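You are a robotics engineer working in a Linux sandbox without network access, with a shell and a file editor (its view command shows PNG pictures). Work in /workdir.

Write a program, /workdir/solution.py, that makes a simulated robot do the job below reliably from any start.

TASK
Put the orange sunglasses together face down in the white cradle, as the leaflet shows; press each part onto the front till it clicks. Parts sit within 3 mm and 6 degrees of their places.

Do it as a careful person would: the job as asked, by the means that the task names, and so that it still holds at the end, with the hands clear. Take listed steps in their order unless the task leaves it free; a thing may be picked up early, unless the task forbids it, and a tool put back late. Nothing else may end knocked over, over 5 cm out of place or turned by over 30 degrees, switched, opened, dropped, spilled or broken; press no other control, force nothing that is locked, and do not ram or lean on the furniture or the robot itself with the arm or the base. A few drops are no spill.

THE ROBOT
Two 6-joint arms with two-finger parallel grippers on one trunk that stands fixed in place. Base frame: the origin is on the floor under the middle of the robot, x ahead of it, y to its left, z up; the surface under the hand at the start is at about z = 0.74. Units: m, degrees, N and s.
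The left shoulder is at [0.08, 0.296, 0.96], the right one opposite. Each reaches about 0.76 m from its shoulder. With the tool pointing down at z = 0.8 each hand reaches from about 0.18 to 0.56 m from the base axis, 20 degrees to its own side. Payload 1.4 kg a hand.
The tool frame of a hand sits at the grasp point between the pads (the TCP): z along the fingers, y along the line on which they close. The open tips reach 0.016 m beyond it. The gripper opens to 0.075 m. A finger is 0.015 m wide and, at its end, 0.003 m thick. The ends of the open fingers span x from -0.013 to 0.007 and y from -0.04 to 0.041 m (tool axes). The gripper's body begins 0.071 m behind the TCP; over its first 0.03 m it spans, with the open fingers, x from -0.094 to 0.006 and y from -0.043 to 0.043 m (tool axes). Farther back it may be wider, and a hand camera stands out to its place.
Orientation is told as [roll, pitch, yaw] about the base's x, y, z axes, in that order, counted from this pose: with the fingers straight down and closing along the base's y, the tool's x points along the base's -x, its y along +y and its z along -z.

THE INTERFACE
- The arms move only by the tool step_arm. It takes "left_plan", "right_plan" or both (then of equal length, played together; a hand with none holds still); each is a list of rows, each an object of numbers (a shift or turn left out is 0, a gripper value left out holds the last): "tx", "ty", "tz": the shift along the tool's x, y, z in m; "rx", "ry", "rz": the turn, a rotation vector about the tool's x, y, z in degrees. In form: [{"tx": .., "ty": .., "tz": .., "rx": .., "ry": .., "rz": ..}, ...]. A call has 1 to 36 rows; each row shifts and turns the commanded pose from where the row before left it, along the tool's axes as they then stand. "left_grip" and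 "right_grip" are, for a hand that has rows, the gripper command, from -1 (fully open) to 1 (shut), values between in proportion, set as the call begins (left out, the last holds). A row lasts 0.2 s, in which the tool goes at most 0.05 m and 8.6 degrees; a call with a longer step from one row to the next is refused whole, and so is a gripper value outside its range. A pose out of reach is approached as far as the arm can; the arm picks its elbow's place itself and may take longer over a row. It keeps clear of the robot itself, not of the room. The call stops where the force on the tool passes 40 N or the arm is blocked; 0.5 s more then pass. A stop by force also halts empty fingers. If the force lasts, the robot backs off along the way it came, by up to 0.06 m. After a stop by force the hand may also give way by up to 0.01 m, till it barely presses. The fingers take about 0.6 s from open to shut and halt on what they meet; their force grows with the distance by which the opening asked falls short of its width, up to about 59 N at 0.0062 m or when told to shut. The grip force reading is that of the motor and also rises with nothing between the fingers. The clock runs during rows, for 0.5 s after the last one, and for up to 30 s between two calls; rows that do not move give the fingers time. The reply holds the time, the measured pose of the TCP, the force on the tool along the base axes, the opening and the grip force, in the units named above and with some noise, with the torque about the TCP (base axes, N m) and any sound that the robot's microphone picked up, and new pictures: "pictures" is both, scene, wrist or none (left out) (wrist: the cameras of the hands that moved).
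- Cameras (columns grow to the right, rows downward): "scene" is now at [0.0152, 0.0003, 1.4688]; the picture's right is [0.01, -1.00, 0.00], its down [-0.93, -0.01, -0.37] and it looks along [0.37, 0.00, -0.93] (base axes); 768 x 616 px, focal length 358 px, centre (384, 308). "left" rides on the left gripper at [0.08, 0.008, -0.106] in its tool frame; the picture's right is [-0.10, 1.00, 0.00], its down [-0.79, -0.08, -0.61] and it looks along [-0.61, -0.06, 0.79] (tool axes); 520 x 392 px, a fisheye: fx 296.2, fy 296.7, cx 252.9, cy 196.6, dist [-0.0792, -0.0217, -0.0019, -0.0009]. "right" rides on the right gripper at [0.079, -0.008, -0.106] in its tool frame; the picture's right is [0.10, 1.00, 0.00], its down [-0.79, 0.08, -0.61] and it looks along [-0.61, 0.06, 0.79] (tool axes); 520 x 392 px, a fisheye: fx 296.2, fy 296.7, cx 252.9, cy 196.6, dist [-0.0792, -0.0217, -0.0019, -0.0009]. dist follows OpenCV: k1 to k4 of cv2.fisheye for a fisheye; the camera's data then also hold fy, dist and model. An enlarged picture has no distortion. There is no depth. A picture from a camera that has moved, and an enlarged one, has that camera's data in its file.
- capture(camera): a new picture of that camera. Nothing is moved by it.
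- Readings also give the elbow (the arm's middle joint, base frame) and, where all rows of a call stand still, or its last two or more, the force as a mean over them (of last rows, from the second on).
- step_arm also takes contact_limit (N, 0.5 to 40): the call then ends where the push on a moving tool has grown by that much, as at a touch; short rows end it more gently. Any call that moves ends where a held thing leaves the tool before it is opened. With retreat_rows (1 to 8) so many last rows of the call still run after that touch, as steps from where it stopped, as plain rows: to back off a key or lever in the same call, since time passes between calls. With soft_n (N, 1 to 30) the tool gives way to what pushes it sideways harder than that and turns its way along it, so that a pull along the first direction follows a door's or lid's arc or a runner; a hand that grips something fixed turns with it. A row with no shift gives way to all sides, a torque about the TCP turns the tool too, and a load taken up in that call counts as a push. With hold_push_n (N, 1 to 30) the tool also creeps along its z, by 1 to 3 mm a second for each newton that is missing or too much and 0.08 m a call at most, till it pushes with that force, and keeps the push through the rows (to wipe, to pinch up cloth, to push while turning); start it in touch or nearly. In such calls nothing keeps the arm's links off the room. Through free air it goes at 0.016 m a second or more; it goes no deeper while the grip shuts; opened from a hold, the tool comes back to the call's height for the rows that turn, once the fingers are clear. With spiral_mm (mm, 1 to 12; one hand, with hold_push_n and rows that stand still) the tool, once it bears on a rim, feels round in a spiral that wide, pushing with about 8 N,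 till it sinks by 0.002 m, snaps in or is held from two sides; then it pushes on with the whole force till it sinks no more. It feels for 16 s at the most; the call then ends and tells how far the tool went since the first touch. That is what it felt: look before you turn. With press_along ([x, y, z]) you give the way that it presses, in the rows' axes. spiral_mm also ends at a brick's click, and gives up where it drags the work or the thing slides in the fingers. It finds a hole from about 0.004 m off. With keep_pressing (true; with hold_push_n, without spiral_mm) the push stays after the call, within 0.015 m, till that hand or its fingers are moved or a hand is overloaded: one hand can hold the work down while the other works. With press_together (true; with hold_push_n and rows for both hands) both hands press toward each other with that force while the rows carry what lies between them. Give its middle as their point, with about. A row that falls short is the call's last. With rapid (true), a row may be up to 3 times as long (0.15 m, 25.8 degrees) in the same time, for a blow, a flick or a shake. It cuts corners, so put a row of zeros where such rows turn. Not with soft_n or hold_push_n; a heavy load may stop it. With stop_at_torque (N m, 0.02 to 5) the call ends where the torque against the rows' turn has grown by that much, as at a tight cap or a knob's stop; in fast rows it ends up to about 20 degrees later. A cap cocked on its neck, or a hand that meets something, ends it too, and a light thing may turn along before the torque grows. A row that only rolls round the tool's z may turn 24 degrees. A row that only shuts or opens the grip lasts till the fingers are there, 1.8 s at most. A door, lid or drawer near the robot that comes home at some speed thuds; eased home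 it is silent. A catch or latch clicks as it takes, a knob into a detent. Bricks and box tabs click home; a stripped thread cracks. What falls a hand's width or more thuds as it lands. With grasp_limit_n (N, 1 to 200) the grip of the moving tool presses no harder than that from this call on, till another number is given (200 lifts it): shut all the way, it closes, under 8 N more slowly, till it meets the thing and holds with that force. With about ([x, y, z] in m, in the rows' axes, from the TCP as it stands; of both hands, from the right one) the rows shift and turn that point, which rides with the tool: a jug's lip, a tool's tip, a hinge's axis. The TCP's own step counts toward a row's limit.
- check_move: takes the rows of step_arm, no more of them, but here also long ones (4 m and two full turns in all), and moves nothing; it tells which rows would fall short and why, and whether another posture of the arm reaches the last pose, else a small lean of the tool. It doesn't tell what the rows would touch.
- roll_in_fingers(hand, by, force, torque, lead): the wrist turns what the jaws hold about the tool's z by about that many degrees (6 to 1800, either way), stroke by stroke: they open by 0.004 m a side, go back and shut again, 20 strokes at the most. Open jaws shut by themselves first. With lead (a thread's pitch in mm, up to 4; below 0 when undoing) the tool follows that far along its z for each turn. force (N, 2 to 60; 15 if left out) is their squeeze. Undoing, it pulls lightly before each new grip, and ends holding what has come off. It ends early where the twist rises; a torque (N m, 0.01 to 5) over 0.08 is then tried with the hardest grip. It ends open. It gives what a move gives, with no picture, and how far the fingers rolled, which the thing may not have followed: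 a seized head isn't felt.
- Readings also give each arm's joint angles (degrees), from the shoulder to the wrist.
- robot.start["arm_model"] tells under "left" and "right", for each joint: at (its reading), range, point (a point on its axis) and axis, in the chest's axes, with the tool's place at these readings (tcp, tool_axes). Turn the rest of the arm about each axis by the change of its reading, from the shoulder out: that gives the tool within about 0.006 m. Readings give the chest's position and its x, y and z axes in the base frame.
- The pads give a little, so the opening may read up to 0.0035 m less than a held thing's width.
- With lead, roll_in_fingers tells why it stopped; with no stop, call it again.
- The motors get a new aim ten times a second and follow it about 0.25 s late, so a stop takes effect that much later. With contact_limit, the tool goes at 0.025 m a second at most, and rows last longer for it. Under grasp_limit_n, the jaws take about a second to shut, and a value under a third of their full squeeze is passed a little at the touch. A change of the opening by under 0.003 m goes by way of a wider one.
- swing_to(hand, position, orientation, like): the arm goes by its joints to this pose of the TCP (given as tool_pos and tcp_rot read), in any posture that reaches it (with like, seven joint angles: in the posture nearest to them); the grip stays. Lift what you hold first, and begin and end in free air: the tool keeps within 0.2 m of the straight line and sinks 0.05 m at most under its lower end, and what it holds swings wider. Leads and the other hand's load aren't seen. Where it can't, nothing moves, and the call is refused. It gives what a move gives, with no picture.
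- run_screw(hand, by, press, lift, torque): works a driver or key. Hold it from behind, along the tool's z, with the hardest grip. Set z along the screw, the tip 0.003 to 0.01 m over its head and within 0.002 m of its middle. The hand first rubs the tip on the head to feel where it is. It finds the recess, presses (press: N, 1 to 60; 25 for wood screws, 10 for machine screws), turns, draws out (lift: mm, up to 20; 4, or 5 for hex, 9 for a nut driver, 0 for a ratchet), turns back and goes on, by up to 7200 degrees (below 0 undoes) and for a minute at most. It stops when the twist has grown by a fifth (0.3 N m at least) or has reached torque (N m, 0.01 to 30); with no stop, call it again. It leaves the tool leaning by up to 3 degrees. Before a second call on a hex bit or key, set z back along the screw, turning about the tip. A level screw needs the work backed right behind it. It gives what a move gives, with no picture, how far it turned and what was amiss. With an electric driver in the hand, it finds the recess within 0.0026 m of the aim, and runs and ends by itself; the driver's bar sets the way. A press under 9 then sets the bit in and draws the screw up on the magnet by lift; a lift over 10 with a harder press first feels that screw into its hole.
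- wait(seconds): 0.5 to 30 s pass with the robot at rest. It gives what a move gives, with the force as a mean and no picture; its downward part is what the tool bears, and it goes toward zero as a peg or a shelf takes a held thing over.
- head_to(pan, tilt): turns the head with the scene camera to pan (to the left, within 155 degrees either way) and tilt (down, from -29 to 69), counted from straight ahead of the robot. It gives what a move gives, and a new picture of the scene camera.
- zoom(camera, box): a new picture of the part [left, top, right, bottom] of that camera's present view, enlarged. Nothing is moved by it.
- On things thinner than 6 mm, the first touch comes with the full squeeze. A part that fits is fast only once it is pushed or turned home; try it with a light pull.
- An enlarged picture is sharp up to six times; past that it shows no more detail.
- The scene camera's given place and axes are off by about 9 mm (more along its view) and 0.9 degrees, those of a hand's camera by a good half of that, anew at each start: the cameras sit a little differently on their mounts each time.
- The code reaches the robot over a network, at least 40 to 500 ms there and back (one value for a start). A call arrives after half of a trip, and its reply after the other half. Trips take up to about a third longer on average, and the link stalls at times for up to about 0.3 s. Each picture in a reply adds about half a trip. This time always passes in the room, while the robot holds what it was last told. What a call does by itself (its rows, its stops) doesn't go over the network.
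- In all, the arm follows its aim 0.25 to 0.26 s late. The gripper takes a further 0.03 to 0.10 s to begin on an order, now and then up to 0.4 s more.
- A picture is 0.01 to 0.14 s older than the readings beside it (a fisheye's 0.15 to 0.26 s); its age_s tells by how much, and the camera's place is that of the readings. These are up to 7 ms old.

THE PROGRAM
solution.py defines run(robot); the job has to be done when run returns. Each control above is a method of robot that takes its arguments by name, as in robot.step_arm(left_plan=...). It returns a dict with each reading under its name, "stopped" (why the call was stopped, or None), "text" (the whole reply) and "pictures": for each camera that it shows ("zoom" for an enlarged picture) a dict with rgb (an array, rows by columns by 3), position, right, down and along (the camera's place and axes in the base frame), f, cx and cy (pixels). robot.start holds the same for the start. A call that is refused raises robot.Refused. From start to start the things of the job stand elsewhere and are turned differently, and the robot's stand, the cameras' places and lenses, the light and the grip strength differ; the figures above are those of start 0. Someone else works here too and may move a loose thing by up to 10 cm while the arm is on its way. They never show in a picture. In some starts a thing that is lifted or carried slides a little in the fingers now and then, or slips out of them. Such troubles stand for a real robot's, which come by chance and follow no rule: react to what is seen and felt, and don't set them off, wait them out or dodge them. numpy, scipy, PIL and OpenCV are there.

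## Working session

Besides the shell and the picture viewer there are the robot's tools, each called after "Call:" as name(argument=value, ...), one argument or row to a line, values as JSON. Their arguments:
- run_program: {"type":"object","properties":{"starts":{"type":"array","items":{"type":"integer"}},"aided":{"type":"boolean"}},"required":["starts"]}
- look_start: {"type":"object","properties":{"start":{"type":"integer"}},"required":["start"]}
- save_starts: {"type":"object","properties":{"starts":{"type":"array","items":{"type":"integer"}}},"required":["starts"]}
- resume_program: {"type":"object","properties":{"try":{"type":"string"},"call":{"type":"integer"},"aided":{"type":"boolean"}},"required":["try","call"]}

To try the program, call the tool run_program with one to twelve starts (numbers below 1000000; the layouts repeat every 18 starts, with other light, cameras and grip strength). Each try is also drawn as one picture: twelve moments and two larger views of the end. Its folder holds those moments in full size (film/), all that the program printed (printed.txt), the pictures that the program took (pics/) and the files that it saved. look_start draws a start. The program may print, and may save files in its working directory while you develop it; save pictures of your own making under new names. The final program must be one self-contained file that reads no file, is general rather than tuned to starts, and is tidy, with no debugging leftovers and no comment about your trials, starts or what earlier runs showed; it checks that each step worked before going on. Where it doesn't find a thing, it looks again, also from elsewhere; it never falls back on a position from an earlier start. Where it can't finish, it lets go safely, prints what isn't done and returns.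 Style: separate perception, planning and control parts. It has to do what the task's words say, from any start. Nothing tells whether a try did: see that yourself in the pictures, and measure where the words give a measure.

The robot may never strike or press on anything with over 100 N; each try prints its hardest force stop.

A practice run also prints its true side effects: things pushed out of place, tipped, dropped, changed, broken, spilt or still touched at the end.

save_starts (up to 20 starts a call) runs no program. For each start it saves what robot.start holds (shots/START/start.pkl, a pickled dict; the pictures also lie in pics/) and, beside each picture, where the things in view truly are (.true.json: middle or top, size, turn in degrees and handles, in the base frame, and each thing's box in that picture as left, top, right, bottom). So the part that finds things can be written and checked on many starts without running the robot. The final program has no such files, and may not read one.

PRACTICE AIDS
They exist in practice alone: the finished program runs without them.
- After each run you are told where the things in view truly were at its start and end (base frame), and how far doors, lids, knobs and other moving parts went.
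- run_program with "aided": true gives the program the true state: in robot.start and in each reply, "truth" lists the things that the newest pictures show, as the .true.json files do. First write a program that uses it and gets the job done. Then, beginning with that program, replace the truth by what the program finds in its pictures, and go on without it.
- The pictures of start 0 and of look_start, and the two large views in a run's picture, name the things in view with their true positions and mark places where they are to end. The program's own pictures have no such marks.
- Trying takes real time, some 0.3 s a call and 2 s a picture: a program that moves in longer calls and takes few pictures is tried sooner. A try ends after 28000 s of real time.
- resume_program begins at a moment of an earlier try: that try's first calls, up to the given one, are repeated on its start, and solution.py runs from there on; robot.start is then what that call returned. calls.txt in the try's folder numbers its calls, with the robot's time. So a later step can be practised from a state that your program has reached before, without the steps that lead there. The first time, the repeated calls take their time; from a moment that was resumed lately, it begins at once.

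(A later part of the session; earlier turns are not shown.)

```bash
cd /workdir && cat src/00_head.py src/10_shapes.py src/15_things.py src/20_track.py
```

```text
"""Assembles the orange sunglasses in the white cradle, in the order of the leaflet."""

from contextlib import suppress

import cv2
import numpy as np
from scipy.spatial.transform import Rotation

MM = 0.001
UP = np.array([0.0, 0.0, 1.0])


# ======================================================================================
# Geometry: poses are 4 x 4 matrices, lengths metres, angles degrees
# ======================================================================================

def pose(rotation=None, position=(0, 0, 0)):
    matrix = np.eye(4)
    if rotation is not None:
        matrix[:3, :3] = rotation
    matrix[:3, 3] = position
    return matrix


def shift(x=0.0, y=0.0, z=0.0):
    return pose(None, (x, y, z))


def turn(axis, degrees):
    return pose(Rotation.from_euler(axis, degrees, degrees=True).as_matrix())


def inverse(matrix):
    return pose(matrix[:3, :3].T, -matrix[:3, :3].T @ matrix[:3, 3])


def apply(matrix, points):
    return np.asarray(points) @ matrix[:3, :3].T + matrix[:3, 3]


def rotation_vector(matrix):
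    return Rotation.from_matrix(matrix[:3, :3]).as_rotvec()


def angle_of(matrix):
    return np.degrees(np.linalg.norm(rotation_vector(matrix)))


def yaw_of(matrix):
    return np.degrees(np.arctan2(matrix[1, 0], matrix[0, 0]))


def tilt_of(matrix):
    return np.degrees(np.arccos(np.clip(matrix[2, 2], -1, 1)))


def to_twist(matrix):
    """The six numbers of a small motion: shift (m) and rotation vector (radians)."""
    return np.r_[matrix[:3, 3], rotation_vector(matrix)]


def from_twist(twist):
    return pose(Rotation.from_rotvec(twist[3:]).as_matrix(), twist[:3])


def unit(vectors):
    return vectors / np.maximum(np.linalg.norm(vectors, axis=-1, keepdims=True), 1e-12)


def wrap(degrees, period=360.0):
    return (degrees + period / 2) % period - period / 2


# ======================================================================================
# Perception: shapes of the things (outlines in millimetres, counter-clockwise)
# ======================================================================================

def oval(half_x, half_y, power, x=0.0, y=0.0, count=40):
    """A superellipse."""
    angle = np.arange(count) * 2 * np.pi / count
    cos, sin = np.cos(angle), np.sin(angle)
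    return np.c_[x + half_x * np.sign(cos) * np.abs(cos) ** (2 / power),
                 y + half_y * np.sign(sin) * np.abs(sin) ** (2 / power)]


def grown(outline, by):
    """A smooth outline moved outward by a distance."""
    along = unit(np.roll(outline, -1, 0) - np.roll(outline, 1, 0))
    return outline + by * along[:, ::-1] * [1, -1]


def arc(x, y, radius, start, end, count=5):
    angle = np.radians(np.linspace(start, end, count))
    return np.c_[x + radius * np.cos(angle), y + radius * np.sin(angle)]


def box(half_x, half_y, radius=0.0, x=0.0, y=0.0):
    corners = [arc(x + sx * (half_x - radius), y + sy * (half_y - radius), radius,
                   90 * i, 90 * i + 90, 5 if radius else 1)
               for i, (sx, sy) in enumerate([(1, 1), (-1, 1), (-1, -1), (1, -1)])]
    return np.vstack(corners)


def mirrored(half):
    """A whole outline from its right half, given from the bottom to the top."""
    return np.vstack([half, half[::-1] * [-1, 1]])


class Prism:
    """An outline, with or without holes, drawn out from one height to another."""

    def __init__(self, outline, low, high, holes=(), top=None, place=np.eye(4)):
        def ring(flat, height):
            return apply(place, np.c_[flat, np.full(len(flat), height)] * MM)

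        self.axis = place[:3, 2]
        self.rings = [(ring(outline, low), ring(outline if top is None else top, high))]
        self.rings += [(ring(hole[::-1], low), ring(hole[::-1], high)) for hole in holes]

    def edges(self):
        """Yields the edges' starts and ends, the normals of their two faces, and if they bound a hole."""
        for number, (low, high) in enumerate(self.rings):
            next_low, next_high = np.roll(low, -1, 0), np.roll(high, -1, 0)
            wall = unit(np.cross(next_low - low, high - low))
            lid, inner = np.tile(self.axis, (len(low), 1)), np.full(len(low), number > 0)
            yield high, next_high, wall, lid, inner
            yield low, next_low, wall, -lid, inner
            yield low, high, wall, np.roll(wall, 1, 0), inner


class Shape:
    """A solid made of prisms, with points strewn along its edges.

    Its contour is the silhouette or, with lids_only, the rim of its top faces. Of a thing that
    is sunk into another, the outer edges count only above a height.
    """

    def __init__(self, prisms, tone, bevel=0.0, spacing=1.0, lids_only=False, above=-1.0):
        self.prisms, self.tone, self.lids_only = prisms, tone, lids_only
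        self.bevel = bevel * MM
        groups = [edge for prism in prisms
                  for i, edge in enumerate(prism.edges()) if i % 3 == 0 or not lids_only]
        start, end, first, second, inner = (np.concatenate(column) for column in zip(*groups))
        length = np.linalg.norm(end - start, axis=1)
        counts = np.maximum(1, np.round(length / (spacing * MM))).astype(int)
        index = np.repeat(np.arange(len(start)), counts)
        part = np.concatenate([(np.arange(n) + 0.5) / n for n in counts])[:, None]
        self.first, self.second = first[index], second[index]
        self.tangents = unit(end - start)[index]
        inward = (self.first + self.second) / (1.001 + np.sum(self.first * self.second, 1))[:, None]
        self.points = start[index] * (1 - part) + end[index] * part - self.bevel * inward
        self.exposed = inner[index] | (self.points[:, 2] > above * MM)
        self.middle = (self.points.min(0) + self.points.max(0)) / 2

    def draw(self, view, place, mask=None):
        """Fills the shape's silhouette into a mask; place is its pose in the camera's frame."""
        mask = np.zeros(view.size[::-1], np.uint8) if mask is None else mask
        for prism in self.prisms:
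            rings = [[np.round(np.clip(view.project(apply(place, ring)), -9e3, 9e3) * 8).astype(np.int32)
                      for ring in pair] for pair in prism.rings]
            for level in (1,) if self.lids_only else (0, 1):
                cv2.fillPoly(mask, [pair[level] for pair in rings], 1, shift=3)
            if not self.lids_only:
                for low, high in rings:
                    for wall in np.stack([low, np.roll(low, -1, 0), np.roll(high, -1, 0), high], 1):
                        cv2.fillConvexPoly(mask, wall, 1, shift=3)
        return mask

    def contour_points(self, place, chosen):
        """The chosen edge points in the camera's frame, with the contour's outward normals."""
        points = apply(place, self.points[chosen])
        outward = (self.first if self.lids_only else self.first + self.second)[chosen] @ place[:3, :3].T
        normals = unit(np.cross(self.tangents[chosen] @ place[:3, :3].T, points))
        normals *= np.sign(np.sum(normals * outward, 1))[:, None]
        return points + self.bevel * normals, normals

    def contour(self, view, place, hidden=None):
        """Indices of the edge points that lie on the contour and in sight."""
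        if self.lids_only:
            chosen = np.arange(len(self.points))
        else:
            sight = self.points - inverse(place)[:3, 3]
            grazed = np.sum(self.first * sight, 1) * np.sum(self.second * sight, 1) < 0
            chosen = np.flatnonzero(grazed & self.exposed)
        points, normals = self.contour_points(place, chosen)
        pixels, across = view.project_edges(points, normals)
        inside = view.contains(pixels, 4) & (points[:, 2] > 0.02)
        chosen, pixels, across = chosen[inside], pixels[inside], across[inside]
        reach = 2.2 + 0.5 * self.bevel * view.focal / points[inside, 2:]
        clear = view.lookup(self.draw(view, place), pixels + across * reach) == 0
        if hidden is not None:
            clear &= view.lookup(hidden, pixels) == 0
        return chosen[clear]



TABLE_Z = 0.74
SIDES = (1, -1)
LENS_X, WALL_Z, LEDGE_Z, FACE_Z, SOCKET_Z, PEG, TANG = 34.5, 2.0, 3.1, 5.1, 14.2, 5.8, 9.0
LEAFLET_WIDTH, LEAFLET_DEPTH, LEAFLET_HEIGHT = 0.42, 0.193, 0.265


def front_outline(margin=0.0):
    """The outline of the front; its origin lies between the lenses, its y points to the brow."""
    rim = oval(30.75 + margin, 25.36 + margin, 2.6, LENS_X)
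    end = [[64.9 + margin, 7.1 - margin], [73.5 + margin, 7.1 - margin],
           [73.5 + margin, 23 + margin], [66 + margin, 23 + margin]]
    return mirrored(np.vstack([[[3.5 - margin, 2.1 - margin]], rim[20:], rim[:1], end,
                               arc(59, 24.15, 7 + margin, 0, 90)]))


def socket_prisms(place):
    return [Prism(box(6.05, 7.95, 0, side * 67.45, 15.05), 0, SOCKET_Z, place=place) for side in SIDES]


def front_shape(empty_rims=SIDES, above=-1.0, place=np.eye(4)):
    """The front, with holes in the rims that have no lens."""
    solids = [(front_outline(), 0, FACE_Z, [oval(26.4, 20.9, 2.8, side * LENS_X) for side in empty_rims])]
    for side in empty_rims:
        solids.append((oval(27, 21.5, 2.8, side * LENS_X), 0, LEDGE_Z, [oval(24, 18.5, 2.9, side * LENS_X)]))
    for side in SIDES:
        solids.append((oval(1.8, 1.8, 2, side * 22, 26, 12), FACE_Z, FACE_Z + PEG))
    return Shape([Prism(*solid, place=place) for solid in solids] + socket_prisms(place), "orange", 0.7, above=above)


def lens_outline(x=0.0):
    return oval(25.85, 20.35, 2.8, x)


def glazing_shape(sides, place):
    """What stands out of the front of the lenses in it."""
    return Shape([Prism(lens_outline(side * LENS_X), FACE_Z - 0.4, LEDGE_Z + 4, place=place) for side in sides],
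                 "green", 0.7)


def cradle_shape():
    """The two walls of the cradle, in the frame of the front that lies in it."""
    slot, near, far = 18.1, -39.8, 46.0
    pocket = front_outline(1.09)
    pocket = pocket[:len(pocket) // 2]
    pocket = pocket[pocket[:, 0] > slot + 1]
    wall = np.vstack([[[slot, near]], arc(80, near + 7.9, 7.9, -90, 0), arc(80, far - 7.9, 7.9, 0, 90),
                      [[slot, far], [slot, pocket[-1, 1]]], pocket[::-1], [[slot, -23.0]]])
    return Shape([Prism(wall, 0, WALL_Z), Prism(wall[::-1] * [-1, 1], 0, WALL_Z)], "white", lids_only=True)


def pad_shape():
    top = mirrored(np.vstack([[[3.2, -7.45]], arc(8.73, -18.38, 2.06, -163, 17, 7), [[6.45, -4]],
                              arc(4.55, 5.6, 1.9, 0, 90)]))
    return Shape([Prism(top, 7, 13), Prism(box(6.45, 7.5, 1.9), 0, 7)], "cream", 0.5, 0.6)


def temple_shape(tang):
    """A temple on end; its origin lies on the shoulder above the tang, its hook points to -y."""
    outline = np.array([[5.7, 0], [3.26, 92.4], [-17.1, 129.6], [-24.1, 125.7], [-3.26, 90.7], [-5.7, 0]])
    on_edge = pose([[0, 0, 1], [1, 0, 0], [0, 1, 0]])
    return Shape([Prism(outline, -2.5, 2.5, place=on_edge)] + [Prism(box(2, 3.5), -TANG, 1)] * tang, "orange", 0.6)


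def finger_shape(opening, whole=False):
    """The fingertips in the tool's frame or, if whole, all of the gripper that its camera sees."""
    levels = [(-30, 1.37, 15.29), (-11.18, 0.21, 7.71), (16, 0, 2.85)]  # height, inner and outer face
    prisms = []
    if whole:
        levels.insert(0, (-58, 1.4, 30))
        prisms.append(Prism(box(53, 70, 0, -41), -100, -54))
    for side in SIDES:
        def section(z, inner, outer):
            far, inner, outer = -4.07 - 0.94 * (16 - z), opening / 2 / MM + inner, opening / 2 / MM + outer
            return np.array([[far, inner], [7, inner], [7, outer], [far, outer]])[::side] * [1, side]

        prisms += [Prism(section(*low), low[0], high[0], top=section(*high))
                   for low, high in zip(levels, levels[1:])]
    return Shape(prisms, "black", 0.1, 0.7)


class Kind:
    """A sort of thing: its shape, the heights above the table at which it rests, and its symmetry."""

    def __init__(self, name, shape, rests, period=360, whole=None):
        self.name, self.shape, self.period = name, shape, period
        self.whole = whole or shape  # with what is not of its colour
        self.rests = [TABLE_Z + rest * MM for rest in rests]


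CRADLE = Kind("cradle", cradle_shape(), [22])
FRONT = Kind("front", front_shape(), [24, 0])
LENS = Kind("lens", Shape([Prism(lens_outline(), 0, 4)], "green", 0.7), [24, 0], 180)
PAD = Kind("nose pad", pad_shape(), [0])
BAR = Kind("brow bar", Shape([Prism(box(42.5, 4.5, 4.4), 0, 12)], "black", 0.7), [0], 180)
TEMPLE = Kind("temple", temple_shape(tang=False), [20], whole=temple_shape(tang=True))

# ======================================================================================
# Perception: pictures, and fitting a shape to them
# ======================================================================================

GREY = 130.0  # pictures are balanced so that the table has this level in each colour


def creaminess(red, green, blue):
    warmth = cv2.GaussianBlur((red - blue) / (red + blue + 10), (0, 0), 1.3)
    return 8 * np.minimum(warmth, 0.1) - 2.5 * np.maximum(warmth - 0.2, 0)


TONES = {  # each is high on a thing of that colour and low around it
    "orange": lambda r, g, b: np.maximum((r - b) / (r + b + 20), 0),
    "green": lambda r, g, b: 1.5 * np.maximum((g - r) / (g + r + 20), -0.05),
    "black": lambda r, g, b: -0.5 * np.log(r + g + b + 25),
    "white": lambda r, g, b: 0.8 * np.log(g + 2 * b + 40),
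    "cream": creaminess,
}
EDGE_WEIGHT = 0.3  # neighbouring edge points err together, so each counts for less than one
SWELL = 0.00015


class View:
    """A picture with its camera's data."""

    def __init__(self, picture, balance=1.0):
        self.rgb = np.float32(picture["rgb"] * np.asarray(balance))
        self.size = self.rgb.shape[1::-1]
        axes = np.array([picture["right"], picture["down"], picture["along"]]).T
        self.camera = pose(Rotation.from_matrix(axes).as_matrix(), picture["position"])
        self.focal = picture["f"]
        self.scale = np.array([picture["f"], picture.get("fy", picture["f"])])
        self.fisheye = picture.get("dist") if picture.get("model") == "fisheye" else None
        self.centre = np.array([picture["cx"], picture["cy"]]) - (0.5 if self.fisheye is None else 0.78)
        self._tones = {}

    def tone(self, name):
        if name not in self._tones:
            smooth = cv2.GaussianBlur(self.rgb, (0, 0), 0.7)
            self._tones[name] = TONES[name](*cv2.split(smooth)).astype(np.float32)
        return self._tones[name]

    def project(self, points):
        """Pixels of points that are given in the camera's frame."""
        if self.fisheye is None:
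            return self.centre + self.scale * points[..., :2] / np.maximum(points[..., 2:], 0.005)
        radius = np.linalg.norm(points[..., :2], axis=-1, keepdims=True)
        angle = np.minimum(np.arctan2(radius, points[..., 2:]), 1.3)
        bent = angle * np.polyval(np.r_[self.fisheye[::-1], 1], angle ** 2)
        return self.centre + self.scale * points[..., :2] * bent / np.maximum(radius, 1e-9)

    def project_edges(self, points, normals):
        """Pixels of contour points, and the directions across the contour there."""
        pixels = self.project(points)
        along = unit(self.project(points + 1e-4 * np.cross(normals, unit(points))) - pixels)
        across = along[:, ::-1] * [1, -1]
        outward = self.project(points + 1e-4 * normals) - pixels
        return pixels, across * np.sign(np.sum(across * outward, 1))[:, None]

    def ray(self, pixel):
        """The direction, in the camera's frame, in which a pixel looks."""
        flat = (np.asarray(pixel, float) - self.centre) / self.scale
        if self.fisheye is None:
            return unit(np.r_[flat, 1.0])
        angles = np.linspace(0, 1.3, 131)
        bent = angles * np.polyval(np.r_[self.fisheye[::-1], 1], angles ** 2)
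        angle = np.interp(np.linalg.norm(flat), bent, angles)
        return np.r_[unit(flat) * np.sin(angle), np.cos(angle)]

    def on_plane(self, pixels, height):
        """Where the rays through pixels meet a level plane, in the base frame."""
        rays = np.array([self.ray(pixel) for pixel in np.reshape(pixels, (-1, 2))]) @ self.camera[:3, :3].T
        return self.camera[:3, 3] + rays * (height - self.camera[2, 3]) / np.minimum(rays[:, 2:], -0.05)

    def box_around(self, points, margin, least):
        """A square part of the picture that holds points of the camera's frame."""
        pixels = np.clip(self.project(points), 0, self.size)
        low, high = pixels.min(0), pixels.max(0)
        half = max((high - low).max() / 2 + margin * self.focal / np.linalg.norm(points.mean(0)), least / 2)
        half = min(half, min(self.size) / 2)
        middle = np.clip((low + high) / 2, half, np.array(self.size) - half)
        return [float(value) for value in np.r_[middle - half, middle + half]]

    def balance(self):
        """The gains that would turn the table in this picture grey."""
        grid = np.stack(np.meshgrid(np.linspace(0.3, 0.55, 25), np.linspace(-0.3, 0.3, 60), TABLE_Z), -1)
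        pixels = self.project(apply(inverse(self.camera), grid.reshape(-1, 3)))
        colours = self.lookup(cv2.blur(self.rgb, (3, 3)), pixels[self.contains(pixels, 20)])
        light = colours.sum(1)
        plain = colours[np.abs(light / np.median(light) - 1) < 0.15]
        return GREY * 3 / np.median(light) / np.median(plain / plain.mean(1, keepdims=True), 0)

    def contains(self, pixels, margin=0):
        return np.all((pixels >= margin) & (pixels <= np.array(self.size) - 1 - margin), axis=-1)

    def lookup(self, image, pixels):
        column, row = np.clip(np.round(pixels), 0, np.array(self.size) - 1).astype(int).T
        return image[row, column]


def widened(mask, pixels):
    return cv2.dilate(mask, cv2.getStructuringElement(cv2.MORPH_ELLIPSE, (2 * int(pixels) + 1,) * 2))


def profiles(image, pixels, across, reach):
    """The image along short lines that cross a contour from within."""
    steps = np.arange(-reach, reach + 1, dtype=np.float32)[None, :, None]
    total = 0
    for side in (-1.2, 0.0, 1.2):
        grid = ((pixels + side * across[:, ::-1] * [1, -1])[:, None] + steps * across[:, None]).astype(np.float32)
        total = total + cv2.remap(image, grid, None, cv2.INTER_LINEAR, borderMode=cv2.BORDER_REPLICATE)
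    return total / 3


def find_edges(view, tone, pixels, across, reach):
    """How far outward of each contour point the picture's edge lies, and how strong it is."""
    line = profiles(view.tone(tone), pixels, across, reach + 2)
    drop = line[:, :-2] - line[:, 2:]
    steps = np.arange(-reach, reach + 1)
    peaks = np.where((drop[:, 1:-1] >= drop[:, :-2]) & (drop[:, 1:-1] >= drop[:, 2:]), drop[:, 1:-1], 0)
    best = np.argmax(peaks * np.exp(-0.5 * (steps / reach) ** 2), 1)
    strength = np.maximum(peaks[np.arange(len(best)), best], 0)
    offset = steps[best].astype(float)
    colours = profiles(view.rgb, pixels + across * offset[:, None], across, 3)
    contrast = colours[:, :2].mean(1) - colours[:, -2:].mean(1)
    slope = np.maximum(np.einsum("nsc,nc->ns", colours[:, :-1] - colours[:, 1:], contrast), 0) ** 2
    offset += slope @ np.arange(-2.5, 3) / np.maximum(slope.sum(1), 1e-6)
    return offset, strength


class Fit:
    """A shape's pose in a camera's frame, with how well the pictures bear it out."""

    def __init__(self, place, support=0.0, count=0, information=np.zeros((6, 6))):
        self.place, self.support, self.count, self.information = place, support, count, information


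def match_contour(shape, view, place, hidden, reach, swell):
    """Edge offsets (pixels), their weights, and their derivatives by the shape's motion and swelling."""
    chosen = shape.contour(view, place, hidden)
    if len(chosen) == 0:
        return np.zeros(0), np.zeros(0), np.zeros((0, 7))
    points, normals = shape.contour_points(place, chosen)
    points = points + swell * normals
    pixels, across = view.project_edges(points, normals)
    offset, strength = find_edges(view, shape.tone, pixels, across, reach)
    gain = np.sum((view.project(points + 1e-4 * normals) - pixels) * across, 1) / 1e-4
    local = normals @ place[:3, :3]
    slopes = np.c_[local, np.cross(shape.points[chosen], local), np.ones(len(chosen))] * gain[:, None]
    return offset, np.clip(strength / 0.12, 0, 1) * (strength > 0.025), slopes


def refine(sights, place, prior, slack, reaches=(8, 5, 3, 3, 2)):
    """Moves a thing till its contour lies on the edges in pictures that were taken from one spot.

    Each sight is a shape, a view and a mask of what is hidden in it. The pose is drawn toward
    prior within slack: three lengths and three angles (radians) in the thing's frame. Blur and
    glare make things look a little fatter or leaner, so each sight may also swell.
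    """
    pull = np.diag(np.r_[slack, [SWELL] * len(sights)] ** -2.0)
    swells = np.zeros(len(sights))
    for reach in reaches:
        matches = [match_contour(shape, view, place, hidden, reach, swell)
                   for (shape, view, hidden), swell in zip(sights, swells)]
        offset, trust, slopes = (np.concatenate(column) for column in zip(*matches))
        owners = np.repeat(np.eye(len(sights)), [len(match[0]) for match in matches], 0)
        slopes = np.c_[slopes[:, :6], slopes[:, 6:] * owners]
        drift, step = np.r_[to_twist(inverse(place) @ prior), -swells], np.zeros(len(pull))
        for width in (reach, reach / 2, reach / 3, reach / 4):
            weight = EDGE_WEIGHT * trust / (1 + ((offset - slopes @ step) / width) ** 2) ** 2 / max(1, reach / 3)
            information = slopes.T @ (slopes * weight[:, None])
            step = np.linalg.solve(information + pull, slopes.T @ (weight * offset) + pull @ drift)
        place = place @ from_twist(step[:6])
        swells = np.clip(swells + step[6:], -3 * SWELL, 3 * SWELL)
    agreeing = (np.abs(offset - slopes @ step) < 1.3) & (trust > 0)
    fit = Fit(place, agreeing.sum() / max(len(offset), 1), int(agreeing.sum()), information[:6, :6])
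    note(None, fit, swells)
    return fit


def turned_about_middle(shape, yaw):
    return shift(*shape.middle) @ turn("z", yaw) @ shift(*-shape.middle)


def search(shape, view, place, span, yaws=(0,), hidden=None, keep=1):
    """The best poses when the shape slides over the picture by up to span pixels and turns."""
    shrink = max(1.0, span / 30)
    tone = view.tone(shape.tone)
    tone = cv2.resize(cv2.GaussianBlur(tone, (0, 0), 0.6 * shrink), None, fx=1 / shrink, fy=1 / shrink,
                      interpolation=cv2.INTER_AREA)
    slope = np.dstack(np.gradient(tone)[::-1])
    slope /= np.linalg.norm(slope, axis=2, keepdims=True) + 0.04
    cells = int(np.ceil(span / shrink))
    slope = np.pad(slope, ((cells + 1, cells + 1), (cells + 1, cells + 1), (0, 0)))
    found = []
    for yaw in yaws:
        turned = place @ turned_about_middle(shape, yaw)
        chosen = shape.contour(view, turned, hidden)
        chosen = chosen[::max(1, len(chosen) // 120)]
        if len(chosen) < 8:
            continue
        pixels, across = view.project_edges(*shape.contour_points(turned, chosen))
        corners = np.round((pixels + 0.5) / shrink + 0.5).astype(int)
        score = -sum(slope[row:row + 2 * cells + 1, column:column + 2 * cells + 1] @ normal
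                     for (column, row), normal in zip(corners, across.astype(np.float32))) / len(chosen)
        moved = (np.array(np.unravel_index(np.argmax(score), score.shape))[::-1] - cells) * shrink
        middle = apply(turned, shape.middle)
        swing = np.cross(unit(middle), view.ray(view.project(middle) + moved))
        found.append((score.max(), from_twist(np.r_[0, 0, 0, swing]) @ turned))
    return [candidate for _, candidate in sorted(found, key=lambda item: -item[0])[:keep]]


def acquire(sights, place, span, yaws, slack, keep=3, level=False):
    """The best fit within span (metres) of a pose, at any of these turns about its z.

    A level thing is sought in the pose's own plane, another at the pose's distance.
    """
    shape, view, hidden = sights[0]
    middle = apply(place, shape.middle)
    fits = []
    for candidate in search(shape, view, place, span * view.focal / np.linalg.norm(middle), yaws, hidden, keep):
        moved = apply(candidate, shape.middle)
        if level:
            moved *= (middle @ place[:3, 2]) / (moved @ place[:3, 2])
        turned = place @ turn("z", yaw_of(inverse(place) @ candidate) * (len(yaws) > 1))
        prior = shift(*moved) @ pose(turned[:3, :3]) @ shift(*-shape.middle)
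        fits.append(refine(sights, prior, prior, slack, (16, 12, 8, 5, 3, 3, 2)))
    return max(fits, key=lambda fit: fit.support * fit.count, default=Fit(place))
```

```bash
cd /workdir && cat src/30_scene.py src/35_eye.py src/40_chain.py
```

```text
# ======================================================================================
# Perception: finding the things with the scene camera
# ======================================================================================

WORK_AREA = np.array([[0.08, -0.62], [0.85, 0.58]])
HEAD_POSES = [(0, 57), (22, 55), (-22, 55), (0, 45), (0, 67)]  # pan and tilt
CELL = 0.004


def colour_masks(view):
    """Masks of each tone, from strict to lenient."""
    red, green, blue = cv2.split(cv2.GaussianBlur(view.rgb, (0, 0), 0.6) / np.float32(GREY))
    light = (red + green + blue) / 3
    around = cv2.medianBlur(np.clip(light * 100, 1, 255).astype(np.uint8), 61) / 100
    warmth = (red - blue) / (red + blue + 0.1)
    greenness = (green - red) / (green + red + 0.1)
    smooth = cv2.GaussianBlur(light, (0, 0), 1.2)
    flat = np.hypot(*np.gradient(smooth)) < 0.02 * around
    plain = np.maximum(np.abs(cv2.blur(warmth, (5, 5))), np.abs(cv2.blur(greenness, (5, 5)))) < 0.06
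    return {"bare": flat & plain & (np.abs(smooth - around) < 0.12 * around) & (around > 0.55),
            "orange": [warmth > level for level in (0.5, 0.35, 0.2, 0.1)],
            "green": [greenness > level for level in (0.25, 0.12)],
            "black": [(light < level * around) & (greenness < 0.12) & (warmth < 0.2) for level in (0.45, 0.65)],
            "white": [(light > level * around) & (warmth < 0.15) for level in (1.2, 1.12, 1.06)],
            "cream": [(light > level * around) & (warmth < 0.15) for level in (1.2, 1.12, 1.06)],
            "paper": [(light > 0.9) & (warmth < 0.15) & (cv2.GaussianBlur(warmth, (0, 0), 1.5) > level)
                      for level in (0.025, 0.015, 0.035)]}


def hulls(mask, least_area):
    outlines = cv2.findContours(mask.astype(np.uint8), cv2.RETR_EXTERNAL, cv2.CHAIN_APPROX_SIMPLE)[0]
    found = [cv2.convexHull(outline) for outline in outlines]
    return sorted((hull for hull in found if cv2.contourArea(hull) >= least_area), key=cv2.contourArea)[::-1]


def extent(points):
    """The middle, the length and width, and the heading of the least rectangle round points."""
    middle, size, heading = cv2.minAreaRect(np.float32(points[:, :2] / MM))
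    return np.array(middle) * MM, np.sort(size)[::-1] * MM, heading + 90 * (size[1] > size[0])


def in_work_area(point):
    return bool(np.all((point[:2] > WORK_AREA[0]) & (point[:2] < WORK_AREA[1])))


def find_leaflet(view, masks):
    """The pose of the leaflet's foot, with y pointing behind it, and its outline in the picture."""
    for mask in masks["paper"]:
        for hull in hulls(cv2.morphologyEx(mask.astype(np.uint8), cv2.MORPH_OPEN, np.ones((5, 5))), 4000):
            corners = view.on_plane(cv2.approxPolyDP(hull, 0.03 * cv2.arcLength(hull, True), True), TABLE_Z)
            near = corners[np.argsort(corners[:, 0])[:2]]
            left, right = near[np.argsort(-near[:, 1])]
            if abs(np.linalg.norm(right - left) - LEAFLET_WIDTH) < 0.04 and in_work_area((left + right) / 2):
                heading = np.degrees(np.arctan2(*(right - left)[1::-1]))
                return shift(*(left + right) / 2) @ turn("z", heading), hull
    return None, None


def size_seen(view, kind, place, height):
    """The length and width of a thing's outline when that is cast on a level plane."""
    pixels = view.project(apply(inverse(view.camera) @ place, kind.shape.points[::4]))
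    return extent(view.on_plane(cv2.convexHull(np.float32(pixels)), height))[1]


def candidates(view, masks, kind, height):
    """Level poses at which a blob has about this kind's colour and size, the likeliest first."""
    middle_z = height + kind.shape.middle[2]
    rated = []
    for mask in masks[kind.shape.tone]:
        for hull in hulls(mask, 8):
            middle, size, heading = extent(view.on_plane(hull, middle_z))
            place = shift(*middle, middle_z) @ turn("z", heading) @ shift(*-kind.shape.middle)
            if in_work_area(middle):
                misfit = [np.abs(np.log((size + 0.012) / (size_seen(view, kind, option, middle_z) + 0.01)))
                          for option in (place, place @ turned_about_middle(kind.shape, 90))]
                rated.append((np.min(misfit @ np.array([1.5, 1.0])), place))
    return [place for misfit, place in sorted(rated, key=lambda item: item[0]) if misfit < 0.9]


def middle_of(kind, place):
    return apply(place, kind.shape.middle)


class Scene:
    """What the head's camera sees of the table."""

    def __init__(self, robot):
        self.robot = robot
        self.view = self.balance = self.masks = self.leaflet = self.leaflet_outline = None

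    def look(self, pan, tilt):
        picture = self.robot.head_to(pan=pan, tilt=tilt)["pictures"]["scene"]
        self.balance = View(picture).balance()
        self.view = View(picture, self.balance)
        self.masks = colour_masks(self.view)
        leaflet, self.leaflet_outline = find_leaflet(self.view, self.masks)
        self.leaflet = self.leaflet if leaflet is None else leaflet

    def printed(self, point):
        """Whether what seems to be at a point is a picture on the leaflet."""
        if self.leaflet_outline is None:
            return False
        pixel = self.view.project(apply(inverse(self.view.camera), point))
        _, behind, above = apply(inverse(self.leaflet), point)
        return (cv2.pointPolygonTest(self.leaflet_outline, tuple(map(float, pixel)), False) > 0
                and behind > above * LEAFLET_DEPTH / 2 / LEAFLET_HEIGHT - 0.01)

    def shows(self, kind, place):
        """Whether the picture has a kind's colour where such a thing is thought to be."""
        pixels = self.view.project(apply(inverse(self.view.camera) @ place, kind.shape.points))
        return self.view.lookup(widened(np.uint8(self.masks[kind.shape.tone][-1]), 3), pixels).mean() > 0.8

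    def chart(self, height):
        """A grid of points at a height, and for each whether bare table is seen in its direction."""
        grid = np.stack(np.meshgrid(np.arange(0.1, 0.75, CELL), np.arange(-0.5, 0.5, CELL), height), -1)[:, :, 0]
        pixels = self.view.project(apply(inverse(self.view.camera), grid.reshape(-1, 3)))
        bare = self.view.lookup(self.masks["bare"], pixels) & self.view.contains(pixels, 4)
        return grid, np.uint8(bare).reshape(grid.shape[:2])

    def free_spots(self, radius, count=10):
        """Points on the table, well spread, with nothing but bare table within a radius."""
        grid, bare = self.chart(TABLE_Z)
        room = CELL * cv2.distanceTransform(np.pad(bare, 1), cv2.DIST_L2, 5)[1:-1, 1:-1]
        spots = []
        for point in sorted(grid[room > radius], key=lambda point: np.hypot(point[0] - 0.36, 0.5 * point[1])):
            if len(spots) < count and all(np.linalg.norm(point - spot) > 0.06 for spot in spots):
                spots.append(point)
        return spots

    def clutter(self, kind, place):
        """Points on the tops of the low things that stand round a part."""
        grid, bare = self.chart(CRADLE.rests[0])
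        points = grid[widened(bare, 2) == 0]
        points = points[np.linalg.norm(points - place[:3, 3], axis=1) < 0.16]
        to_camera = inverse(self.view.camera)
        itself = widened(kind.shape.draw(self.view, to_camera @ place), 9)
        return points[self.view.lookup(itself, self.view.project(apply(to_camera, points))) == 0]

    def enlarge(self, points, margin):
        box = self.view.box_around(apply(inverse(self.view.camera), points), margin, 104)
        return View(self.robot.zoom(camera="scene", box=box)["pictures"]["zoom"], self.balance)

    def at_height(self, kind, place, height):
        """Where a thing that was seen at a pose would be if it rested at another height."""
        sight = middle_of(kind, place) - self.view.camera[:3, 3]
        return shift(*sight * (height - place[2, 3]) / sight[2]) @ place

    def confirm(self, kind, guess):
        """The pose of a thing near a guess, by an enlarged picture, or None."""
        view = self.enlarge(apply(guess, kind.shape.points), 0.03)
        fit = acquire([(kind.shape, view, None)], inverse(view.camera) @ guess, 0.025,
                      np.arange(0, kind.period, 7.5), (0.03, 0.03, 0.02, 0.015, 0.015, 0.3))
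        if fit.support < 0.6:
            return None
        seen = view.camera @ fit.place
        height = min(kind.rests, key=lambda rest: abs(rest - seen[2, 3]) + 0.008 * (rest != kind.rests[0]))
        middle = view.on_plane(view.project(middle_of(kind, fit.place)), height + kind.shape.middle[2])[0]
        return shift(*middle) @ turn("z", yaw_of(seen)) @ shift(*-kind.shape.middle)

    def find(self, kind, count=1, ignore=lambda point: False):
        """The poses of up to so many things of a kind."""
        found, tried = [], []
        for guess in candidates(self.view, self.masks, kind, kind.rests[0]):
            middle = middle_of(kind, guess)
            if len(found) == count or len(tried) >= count + 4:
                break
            if self.printed(middle) or ignore(middle) or any(np.linalg.norm(middle - at) < 0.02 for at in tried):
                continue
            tried.append(middle)
            place = self.confirm(kind, guess)
            if place is not None and all(np.linalg.norm(place[:3, 3] - at[:3, 3]) > 0.02 for at in found):
                found.append(place)
        return found

# ======================================================================================
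# Perception: measuring with a hand's camera
# ======================================================================================

LEAST_FIELD = 0.075  # a closer look would show the shapes' flaws rather than more detail
FLAT = (0.002, 0.002, 1e-4, 1e-3, 1e-3, 0.03)  # the slack of a thing that can only slide on a plane


def levelled(place):
    return shift(*place[:2, 3]) @ turn("z", yaw_of(place))


def find_shoulder(view, place):
    """How far below its supposed place a temple ends: the grey tang breaks the orange along its near edge."""
    heights = np.arange(0.035, -0.025, -0.0002)
    near = np.sign(inverse(place)[1, 3]) * 0.005
    line = np.c_[np.zeros_like(heights), np.full_like(heights, near), heights]
    tone = view.lookup(view.tone("orange"), view.project(apply(place, line)))
    ends = heights[tone < 0.55 * np.median(tone[:80])]
    return -ends[0] if len(ends) else 0.0


class Work:
    """The cradle and what has been put together in it so far."""

    def __init__(self, cradle):
        self.cradle = cradle
        self.play = np.eye(4)  # how the front lies in the cradle
        self.done = []  # the steps whose parts are in

    def place_of(self, step):
        return self.cradle @ self.play @ step.seat

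    def holds(self, point):
        """Whether a point lies over the cradle."""
        return bool(np.all(np.abs(apply(inverse(self.cradle), point)[:2]) < [0.088, 0.046]))

    def is_askew(self):
        """Whether the front lies so far off that it rests on the cradle's wall."""
        ends = np.outer(SIDES, [0.06, 0, 0])
        return np.abs(apply(self.play, ends) - ends).max() > 0.0017

    def sights(self, view, place, hidden):
        """Sights of the cradle, the front and its lenses, for the cradle at a pose in the camera's frame."""
        def covering(shapes, mask):
            drawn = np.zeros_like(mask)
            for shape, seat in shapes:
                shape.draw(view, place @ seat, drawn)
            return mask | widened(drawn, view.focal / 150)

        if not self.done:
            return [(CRADLE.shape, view, hidden)]
        glazed = [np.sign(step.seat[0, 3]) for step in self.done if step.kind is LENS]
        front = front_shape([side for side in SIDES if side not in glazed], WALL_Z + 0.5, self.play)
        hidden = covering([(step.kind.shape, self.play @ step.seat) for step in self.done
                           if step.kind not in (FRONT, LENS)], hidden)
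        walls = (CRADLE.shape, view, front.draw(view, place, hidden.copy()))
        if not glazed:
            return [walls, (front, view, hidden)]
        lenses, sockets = glazing_shape(glazed, self.play), Shape(socket_prisms(self.play), "orange", spacing=20)
        return [walls, (front, view, covering([(lenses, np.eye(4))], hidden)),
                (lenses, view, covering([(sockets, np.eye(4))], hidden))]


class Eye:
    """The camera of a hand."""

    def __init__(self, robot, hand):
        self.robot, self.hand = robot, hand
        self.optics = View(robot.start["pictures"][hand.side])
        self.given_mount = inverse(hand.read_tool) @ self.optics.camera
        self.mount = self.given_mount
        self.balance = 1.0

    def capture(self):
        return View(self.robot.capture(camera=self.hand.side)["pictures"][self.hand.side], self.balance)

    def enlarge(self, points, margin):
        """An enlarged picture of points that are given in the base frame."""
        points = apply(inverse(self.camera), points)
        least = LEAST_FIELD * self.optics.focal / np.linalg.norm(points.mean(0))
        box = self.optics.box_around(points, margin, max(least, 80))
        return View(self.robot.zoom(camera=self.hand.side, box=box)["pictures"]["zoom"], self.balance)

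    def balance_colours(self):
        self.balance = self.balance * self.capture().balance()

    @property
    def camera(self):
        return self.hand.tool @ self.mount

    def covered(self, view, load=None):
        """A mask of what the gripper hides, and the load in it."""
        tool = inverse(self.mount)
        mask = finger_shape(self.hand.opening + 0.0005, whole=True).draw(view, tool)
        if load:
            load.kind.whole.draw(view, tool @ load.place, mask)
        return widened(mask, 2 + view.focal / 200)

    def finger_sight(self):
        """An enlarged picture of the fingertips as they stand, with their roots masked."""
        given = inverse(self.given_mount)
        tips = np.array([[0.007, -0.042, 0.016], [0.007, 0.042, 0.016], [0.007, 0.0, -0.024]])
        box = self.optics.box_around(apply(given, tips), 0.012, 80)
        view = View(self.robot.zoom(camera=self.hand.side, box=box)["pictures"]["zoom"])
        roots = np.zeros(view.size[::-1], np.uint8)
        roots[int(view.project(apply(given, tips[2]))[1]):] = 1
        return finger_shape(self.hand.opening), view, roots

    def calibrate(self, sights, least):
        """Finds how the camera sits on the hand from sights of the fingers; tells whether it did."""
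        given = inverse(self.given_mount)
        slack = (0.004,) * 3 + (0.006,) * 3
        first = acquire(sights[:1], given, 0.016, (0,), slack)
        fit = refine(sights, first.place, given, slack, (14, 10, 8, 5, 3, 3, 2))
        note('calib', round(fit.support, 2), tw(given @ inverse(fit.place)))
        if fit.support > least:
            self.mount = inverse(fit.place)
        return fit.support > least

    def learn(self, fit, cradle):
        """Corrects the arm's model by a fit of the cradle."""
        seen = self.camera @ fit.place
        axes = np.kron(np.eye(2), seen[:3, :3])
        spread = np.array([0.003, 0.003, 0.002, 0.005, 0.005, 0.01])
        doubt = np.linalg.inv(fit.information / 10 + np.eye(6)) + np.diag(spread ** 2)
        self.hand.chain.learn(self.hand.angles, seen, cradle, axes @ doubt @ axes.T)

    def locate(self, kind, expected, span, yaws=(0,)):
        """The pose of a part that stands level, within span, or None. Its size tells its height, if it is big."""
        view = self.enlarge(apply(expected, kind.shape.points), span + 0.008)
        camera = self.camera
        slack = (0.02, 0.02, 0.0003 if kind in (PAD, TEMPLE) else 0.004, 0.01, 0.01, 0.02 if kind is TEMPLE else 0.3)
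        fit = acquire([(kind.shape, view, self.covered(view))], inverse(camera) @ expected, span, yaws, slack,
                      level=True)
        note('locate', round(fit.support, 2), fit.count, pw(camera @ fit.place))
        shaded = kind is PAD and span < 0.01  # its pale colour fades in the hand's shadow
        return camera @ fit.place if fit.support > (0.33 if shaded else 0.55) and fit.count > 40 else None

    def fit_work(self, view, work, hidden, span, tilt):
        """The fit of the cradle with what is in it, or None. It corrects the arm's model, too."""
        expected = inverse(self.camera) @ work.cradle
        slack = (0.02, 0.02, 0.003 + span / 4, tilt, tilt, 0.2)
        yaws = (0,) if span < 0.02 else (-8, -4, 0, 4, 8)
        sights = work.sights(view, expected, hidden)
        rough = acquire(sights[1:] + sights[:1], expected, span, yaws, slack, len(yaws) // 2 + 1)
        fit = refine(work.sights(view, rough.place, hidden), rough.place, expected, slack, (4, 3, 2, 2))
        note(None, self, (round(fit.support, 2), tw(inverse(expected) @ fit.place)))
        if fit.support < 0.55 or fit.count < 80:
            return None
        self.learn(fit, work.cradle)
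        return fit

    def locate_work(self, work, span=0.012, tilt=0.015):
        """The pose of the front, or of its place in the empty cradle, as this hand sees it; or None."""
        view = self.capture()
        hidden = self.covered(view, self.hand.load)
        fit = self.fit_work(view, work, hidden, span, tilt)
        if fit is None or not work.done:
            return fit and self.camera @ fit.place
        sights = work.sights(view, fit.place, hidden)
        walls = refine(sights[:1], fit.place, fit.place, (0.002, 0.002, 0.001, 0.005, 0.005, 0.03), (4, 3, 2))
        front = refine(sights[1:], walls.place, walls.place, FLAT, (6, 4, 3, 2))
        if front.support < 0.5:
            front = acquire(sights[1:], walls.place, 0.02, (-8, -4, 0, 4, 8), FLAT, level=True)
        note(None, self, (*self.swells, round(walls.support, 2), round(front.support, 2)))
        if front.support < 0.5:
            return None
        place = front.place @ work.play
        work.play = levelled(inverse(walls.place) @ place)
        return self.camera @ place

    def inspect_front(self, work):
        """The fits, in the cradle's frame, of the front if it lies flat and if it may lean; or None."""
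        view = self.enlarge(apply(work.cradle, CRADLE.shape.points), 0.008)
        hidden = self.covered(view)
        cradle = self.fit_work(view, work, hidden, 0.012, 0.02)
        if cradle is None:
            return None
        sights = [(front_shape(above=WALL_Z + 0.5), view, hidden)]
        flat = acquire(sights, cradle.place, 0.008, (0,), FLAT, level=True)
        leaning = refine(sights, flat.place, flat.place, (0.003, 0.003, 0.003, 0.1, 0.1, 0.05))
        for fit in (flat, leaning):
            fit.place = inverse(cradle.place) @ fit.place
        return flat, leaning

    def measure_load(self, load, slide, swivel):
        """The fit, in the tool's frame, of the part in the fingers, which may have moved by about so much."""
        shape = load.kind.shape
        view = self.enlarge(apply(self.hand.tool @ load.place, shape.points[shape.points[:, 2] < 0.06]), 0.012)
        sights, expected = [(shape, view, self.covered(view))], inverse(self.mount) @ load.place
        if load.kind is TEMPLE:
            expected = expected @ shift(z=-find_shoulder(view, expected))
        fit = refine(sights, expected, expected, load.slack(slide, swivel), (12, 8, 5, 3, 3, 2))
        for span, slack in ((0.008, load.slack(slide, swivel)), (0.015, load.slack([0.005] * 3, 0.2))):
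            if fit.support < 0.7:
                moved = acquire(sights, expected, span, (0,), slack, keep=1)
                fit = moved if moved.support > fit.support + 0.15 else fit
        fit.place = self.mount @ fit.place
        return fit

# ======================================================================================
# Planning: the arm's kinematics
# ======================================================================================

JOINTS = [0, 1, 3, 4, 5, 6]  # the third of the seven readings is a dummy
JOINT_MARGIN, LEAST_ELBOW_BEND, EASY_ELBOW_BEND = 3.0, 22.0, 58.0
FARTHEST = 0.76


class Chain:
    """Forward and inverse kinematics of one arm, for many postures at a time.

    Its errors are what the hand camera has shown so far: an offset of each joint (radians)
    and a level shift between the arm and the scene camera (metres).
    """

    def __init__(self, start, side):
        model = start["arm_model"][side]
        chest = pose(np.array(start["chest axes"]).T, start["chest position"])
        self.zero = np.array(model["at"])[JOINTS]
        self.limits = np.array(model["range"])[JOINTS].T + [[JOINT_MARGIN], [-JOINT_MARGIN]]
        self.limits[0, 2] = LEAST_ELBOW_BEND
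        self.points = apply(chest, np.array(model["point"])[JOINTS])
        self.axes = unit(np.array(model["axis"])[JOINTS] @ chest[:3, :3].T)
        tool = chest @ pose(np.array(model["tool_axes"]).T, model["tcp"])
        self.tool = pose(Rotation.from_matrix(tool[:3, :3]).as_matrix(), tool[:3, 3])
        self.errors = np.zeros(8)
        self.doubt = np.diag(np.r_[np.radians([1, 1, 1.5, 3, 3, 3]), 0.015, 0.015] ** 2)

    def forward(self, angles, as_read=False):
        """Tool poses, and their twists per radian of each joint, for rows of joint angles."""
        angles = np.atleast_2d(angles)
        errors = self.errors * (not as_read)
        link = np.tile(shift(*errors[6:]), (len(angles), 1, 1))
        axes, points = [], []
        for axis, point, change in zip(self.axes, self.points, (np.radians(angles - self.zero) + errors[:6]).T):
            axes.append(link[:, :3, :3] @ axis)
            points.append(link[:, :3, :3] @ point + link[:, :3, 3])
            joint = np.tile(np.eye(4), (len(angles), 1, 1))
            joint[:, :3, :3] = Rotation.from_rotvec(change[:, None] * axis).as_matrix()
            joint[:, :3, 3] = point - joint[:, :3, :3] @ point
            link = link @ joint
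        tools = link @ self.tool
        axes, points = np.stack(axes, 1), np.stack(points, 1)
        jacobians = np.concatenate([np.cross(axes, tools[:, None, :3, 3] - points), axes], 2)
        return tools, jacobians.transpose(0, 2, 1)

    def solve(self, goals):
        """Joint angles for tool poses, and whether each pose is reached."""
        goals = np.reshape(goals, (-1, 4, 4))
        outward = goals[:, :2, 3] - self.points[0, :2]
        bearing = np.degrees(np.arctan2(outward[:, 1], outward[:, 0]))
        heading = np.degrees(np.arctan2(-goals[:, 0, 1], goals[:, 1, 1]))
        angles = np.tile([0.0, 35, 95, 45, 90, 0], (len(goals), 1))
        angles[:, [0, 5]] = np.c_[bearing, wrap(bearing - heading)] * self.axes[0, 2]
        angles, reached = np.clip(angles, *self.limits), np.zeros(len(goals), bool)
        active = np.flatnonzero(np.linalg.norm(outward, axis=1) < FARTHEST)
        for _ in range(30):
            if len(active) == 0:
                break
            tools, jacobians = self.forward(angles[active])
            turns = Rotation.from_matrix(goals[active, :3, :3] @ tools[:, :3, :3].transpose(0, 2, 1)).as_rotvec()
            errors = np.c_[goals[active, :3, 3] - tools[:, :3, 3], turns]
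            transposed = jacobians.transpose(0, 2, 1)
            steps = np.linalg.solve(transposed @ jacobians + 2e-5 * np.eye(6), transposed @ errors[..., None])
            steps = np.degrees(steps[..., 0])
            steps *= np.minimum(1, 20 / (np.abs(steps).max(1, keepdims=True) + 1e-9))
            angles[active] = np.clip(angles[active] + steps, *self.limits)
            reached[active] = np.abs(errors).max(1) < 3e-4
            active = active[~reached[active]]
        return angles, reached

    def correction(self, angles):
        """What turns the tool's pose as read into its true pose, near this posture."""
        return self.forward(angles)[0][0] @ inverse(self.forward(angles, as_read=True)[0][0])

    def learn(self, angles, seen, known, spread):
        """Updates the errors from a thing seen at one pose that is known, within spread, at another."""
        (tool,), (jacobian,) = self.forward(angles)
        jacobian[:3] += np.cross(jacobian[3:].T, seen[:3, 3] - tool[:3, 3]).T
        slopes = np.c_[jacobian, np.eye(6)[:, :2]]
        miss = np.r_[known[:3, 3] - seen[:3, 3], rotation_vector(known @ inverse(seen))]
        expected = slopes @ self.doubt @ slopes.T + spread
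        expected += np.diag(np.maximum(miss ** 2 / 4 - np.diag(expected), 0) * 20)  # disbelieves outliers
        gain = self.doubt @ slopes.T @ np.linalg.inv(expected)
        self.errors = self.errors + gain @ miss
        self.doubt = self.doubt - gain @ slopes @ self.doubt + np.diag([0.003] * 6 + [0.001] * 2) ** 2
```

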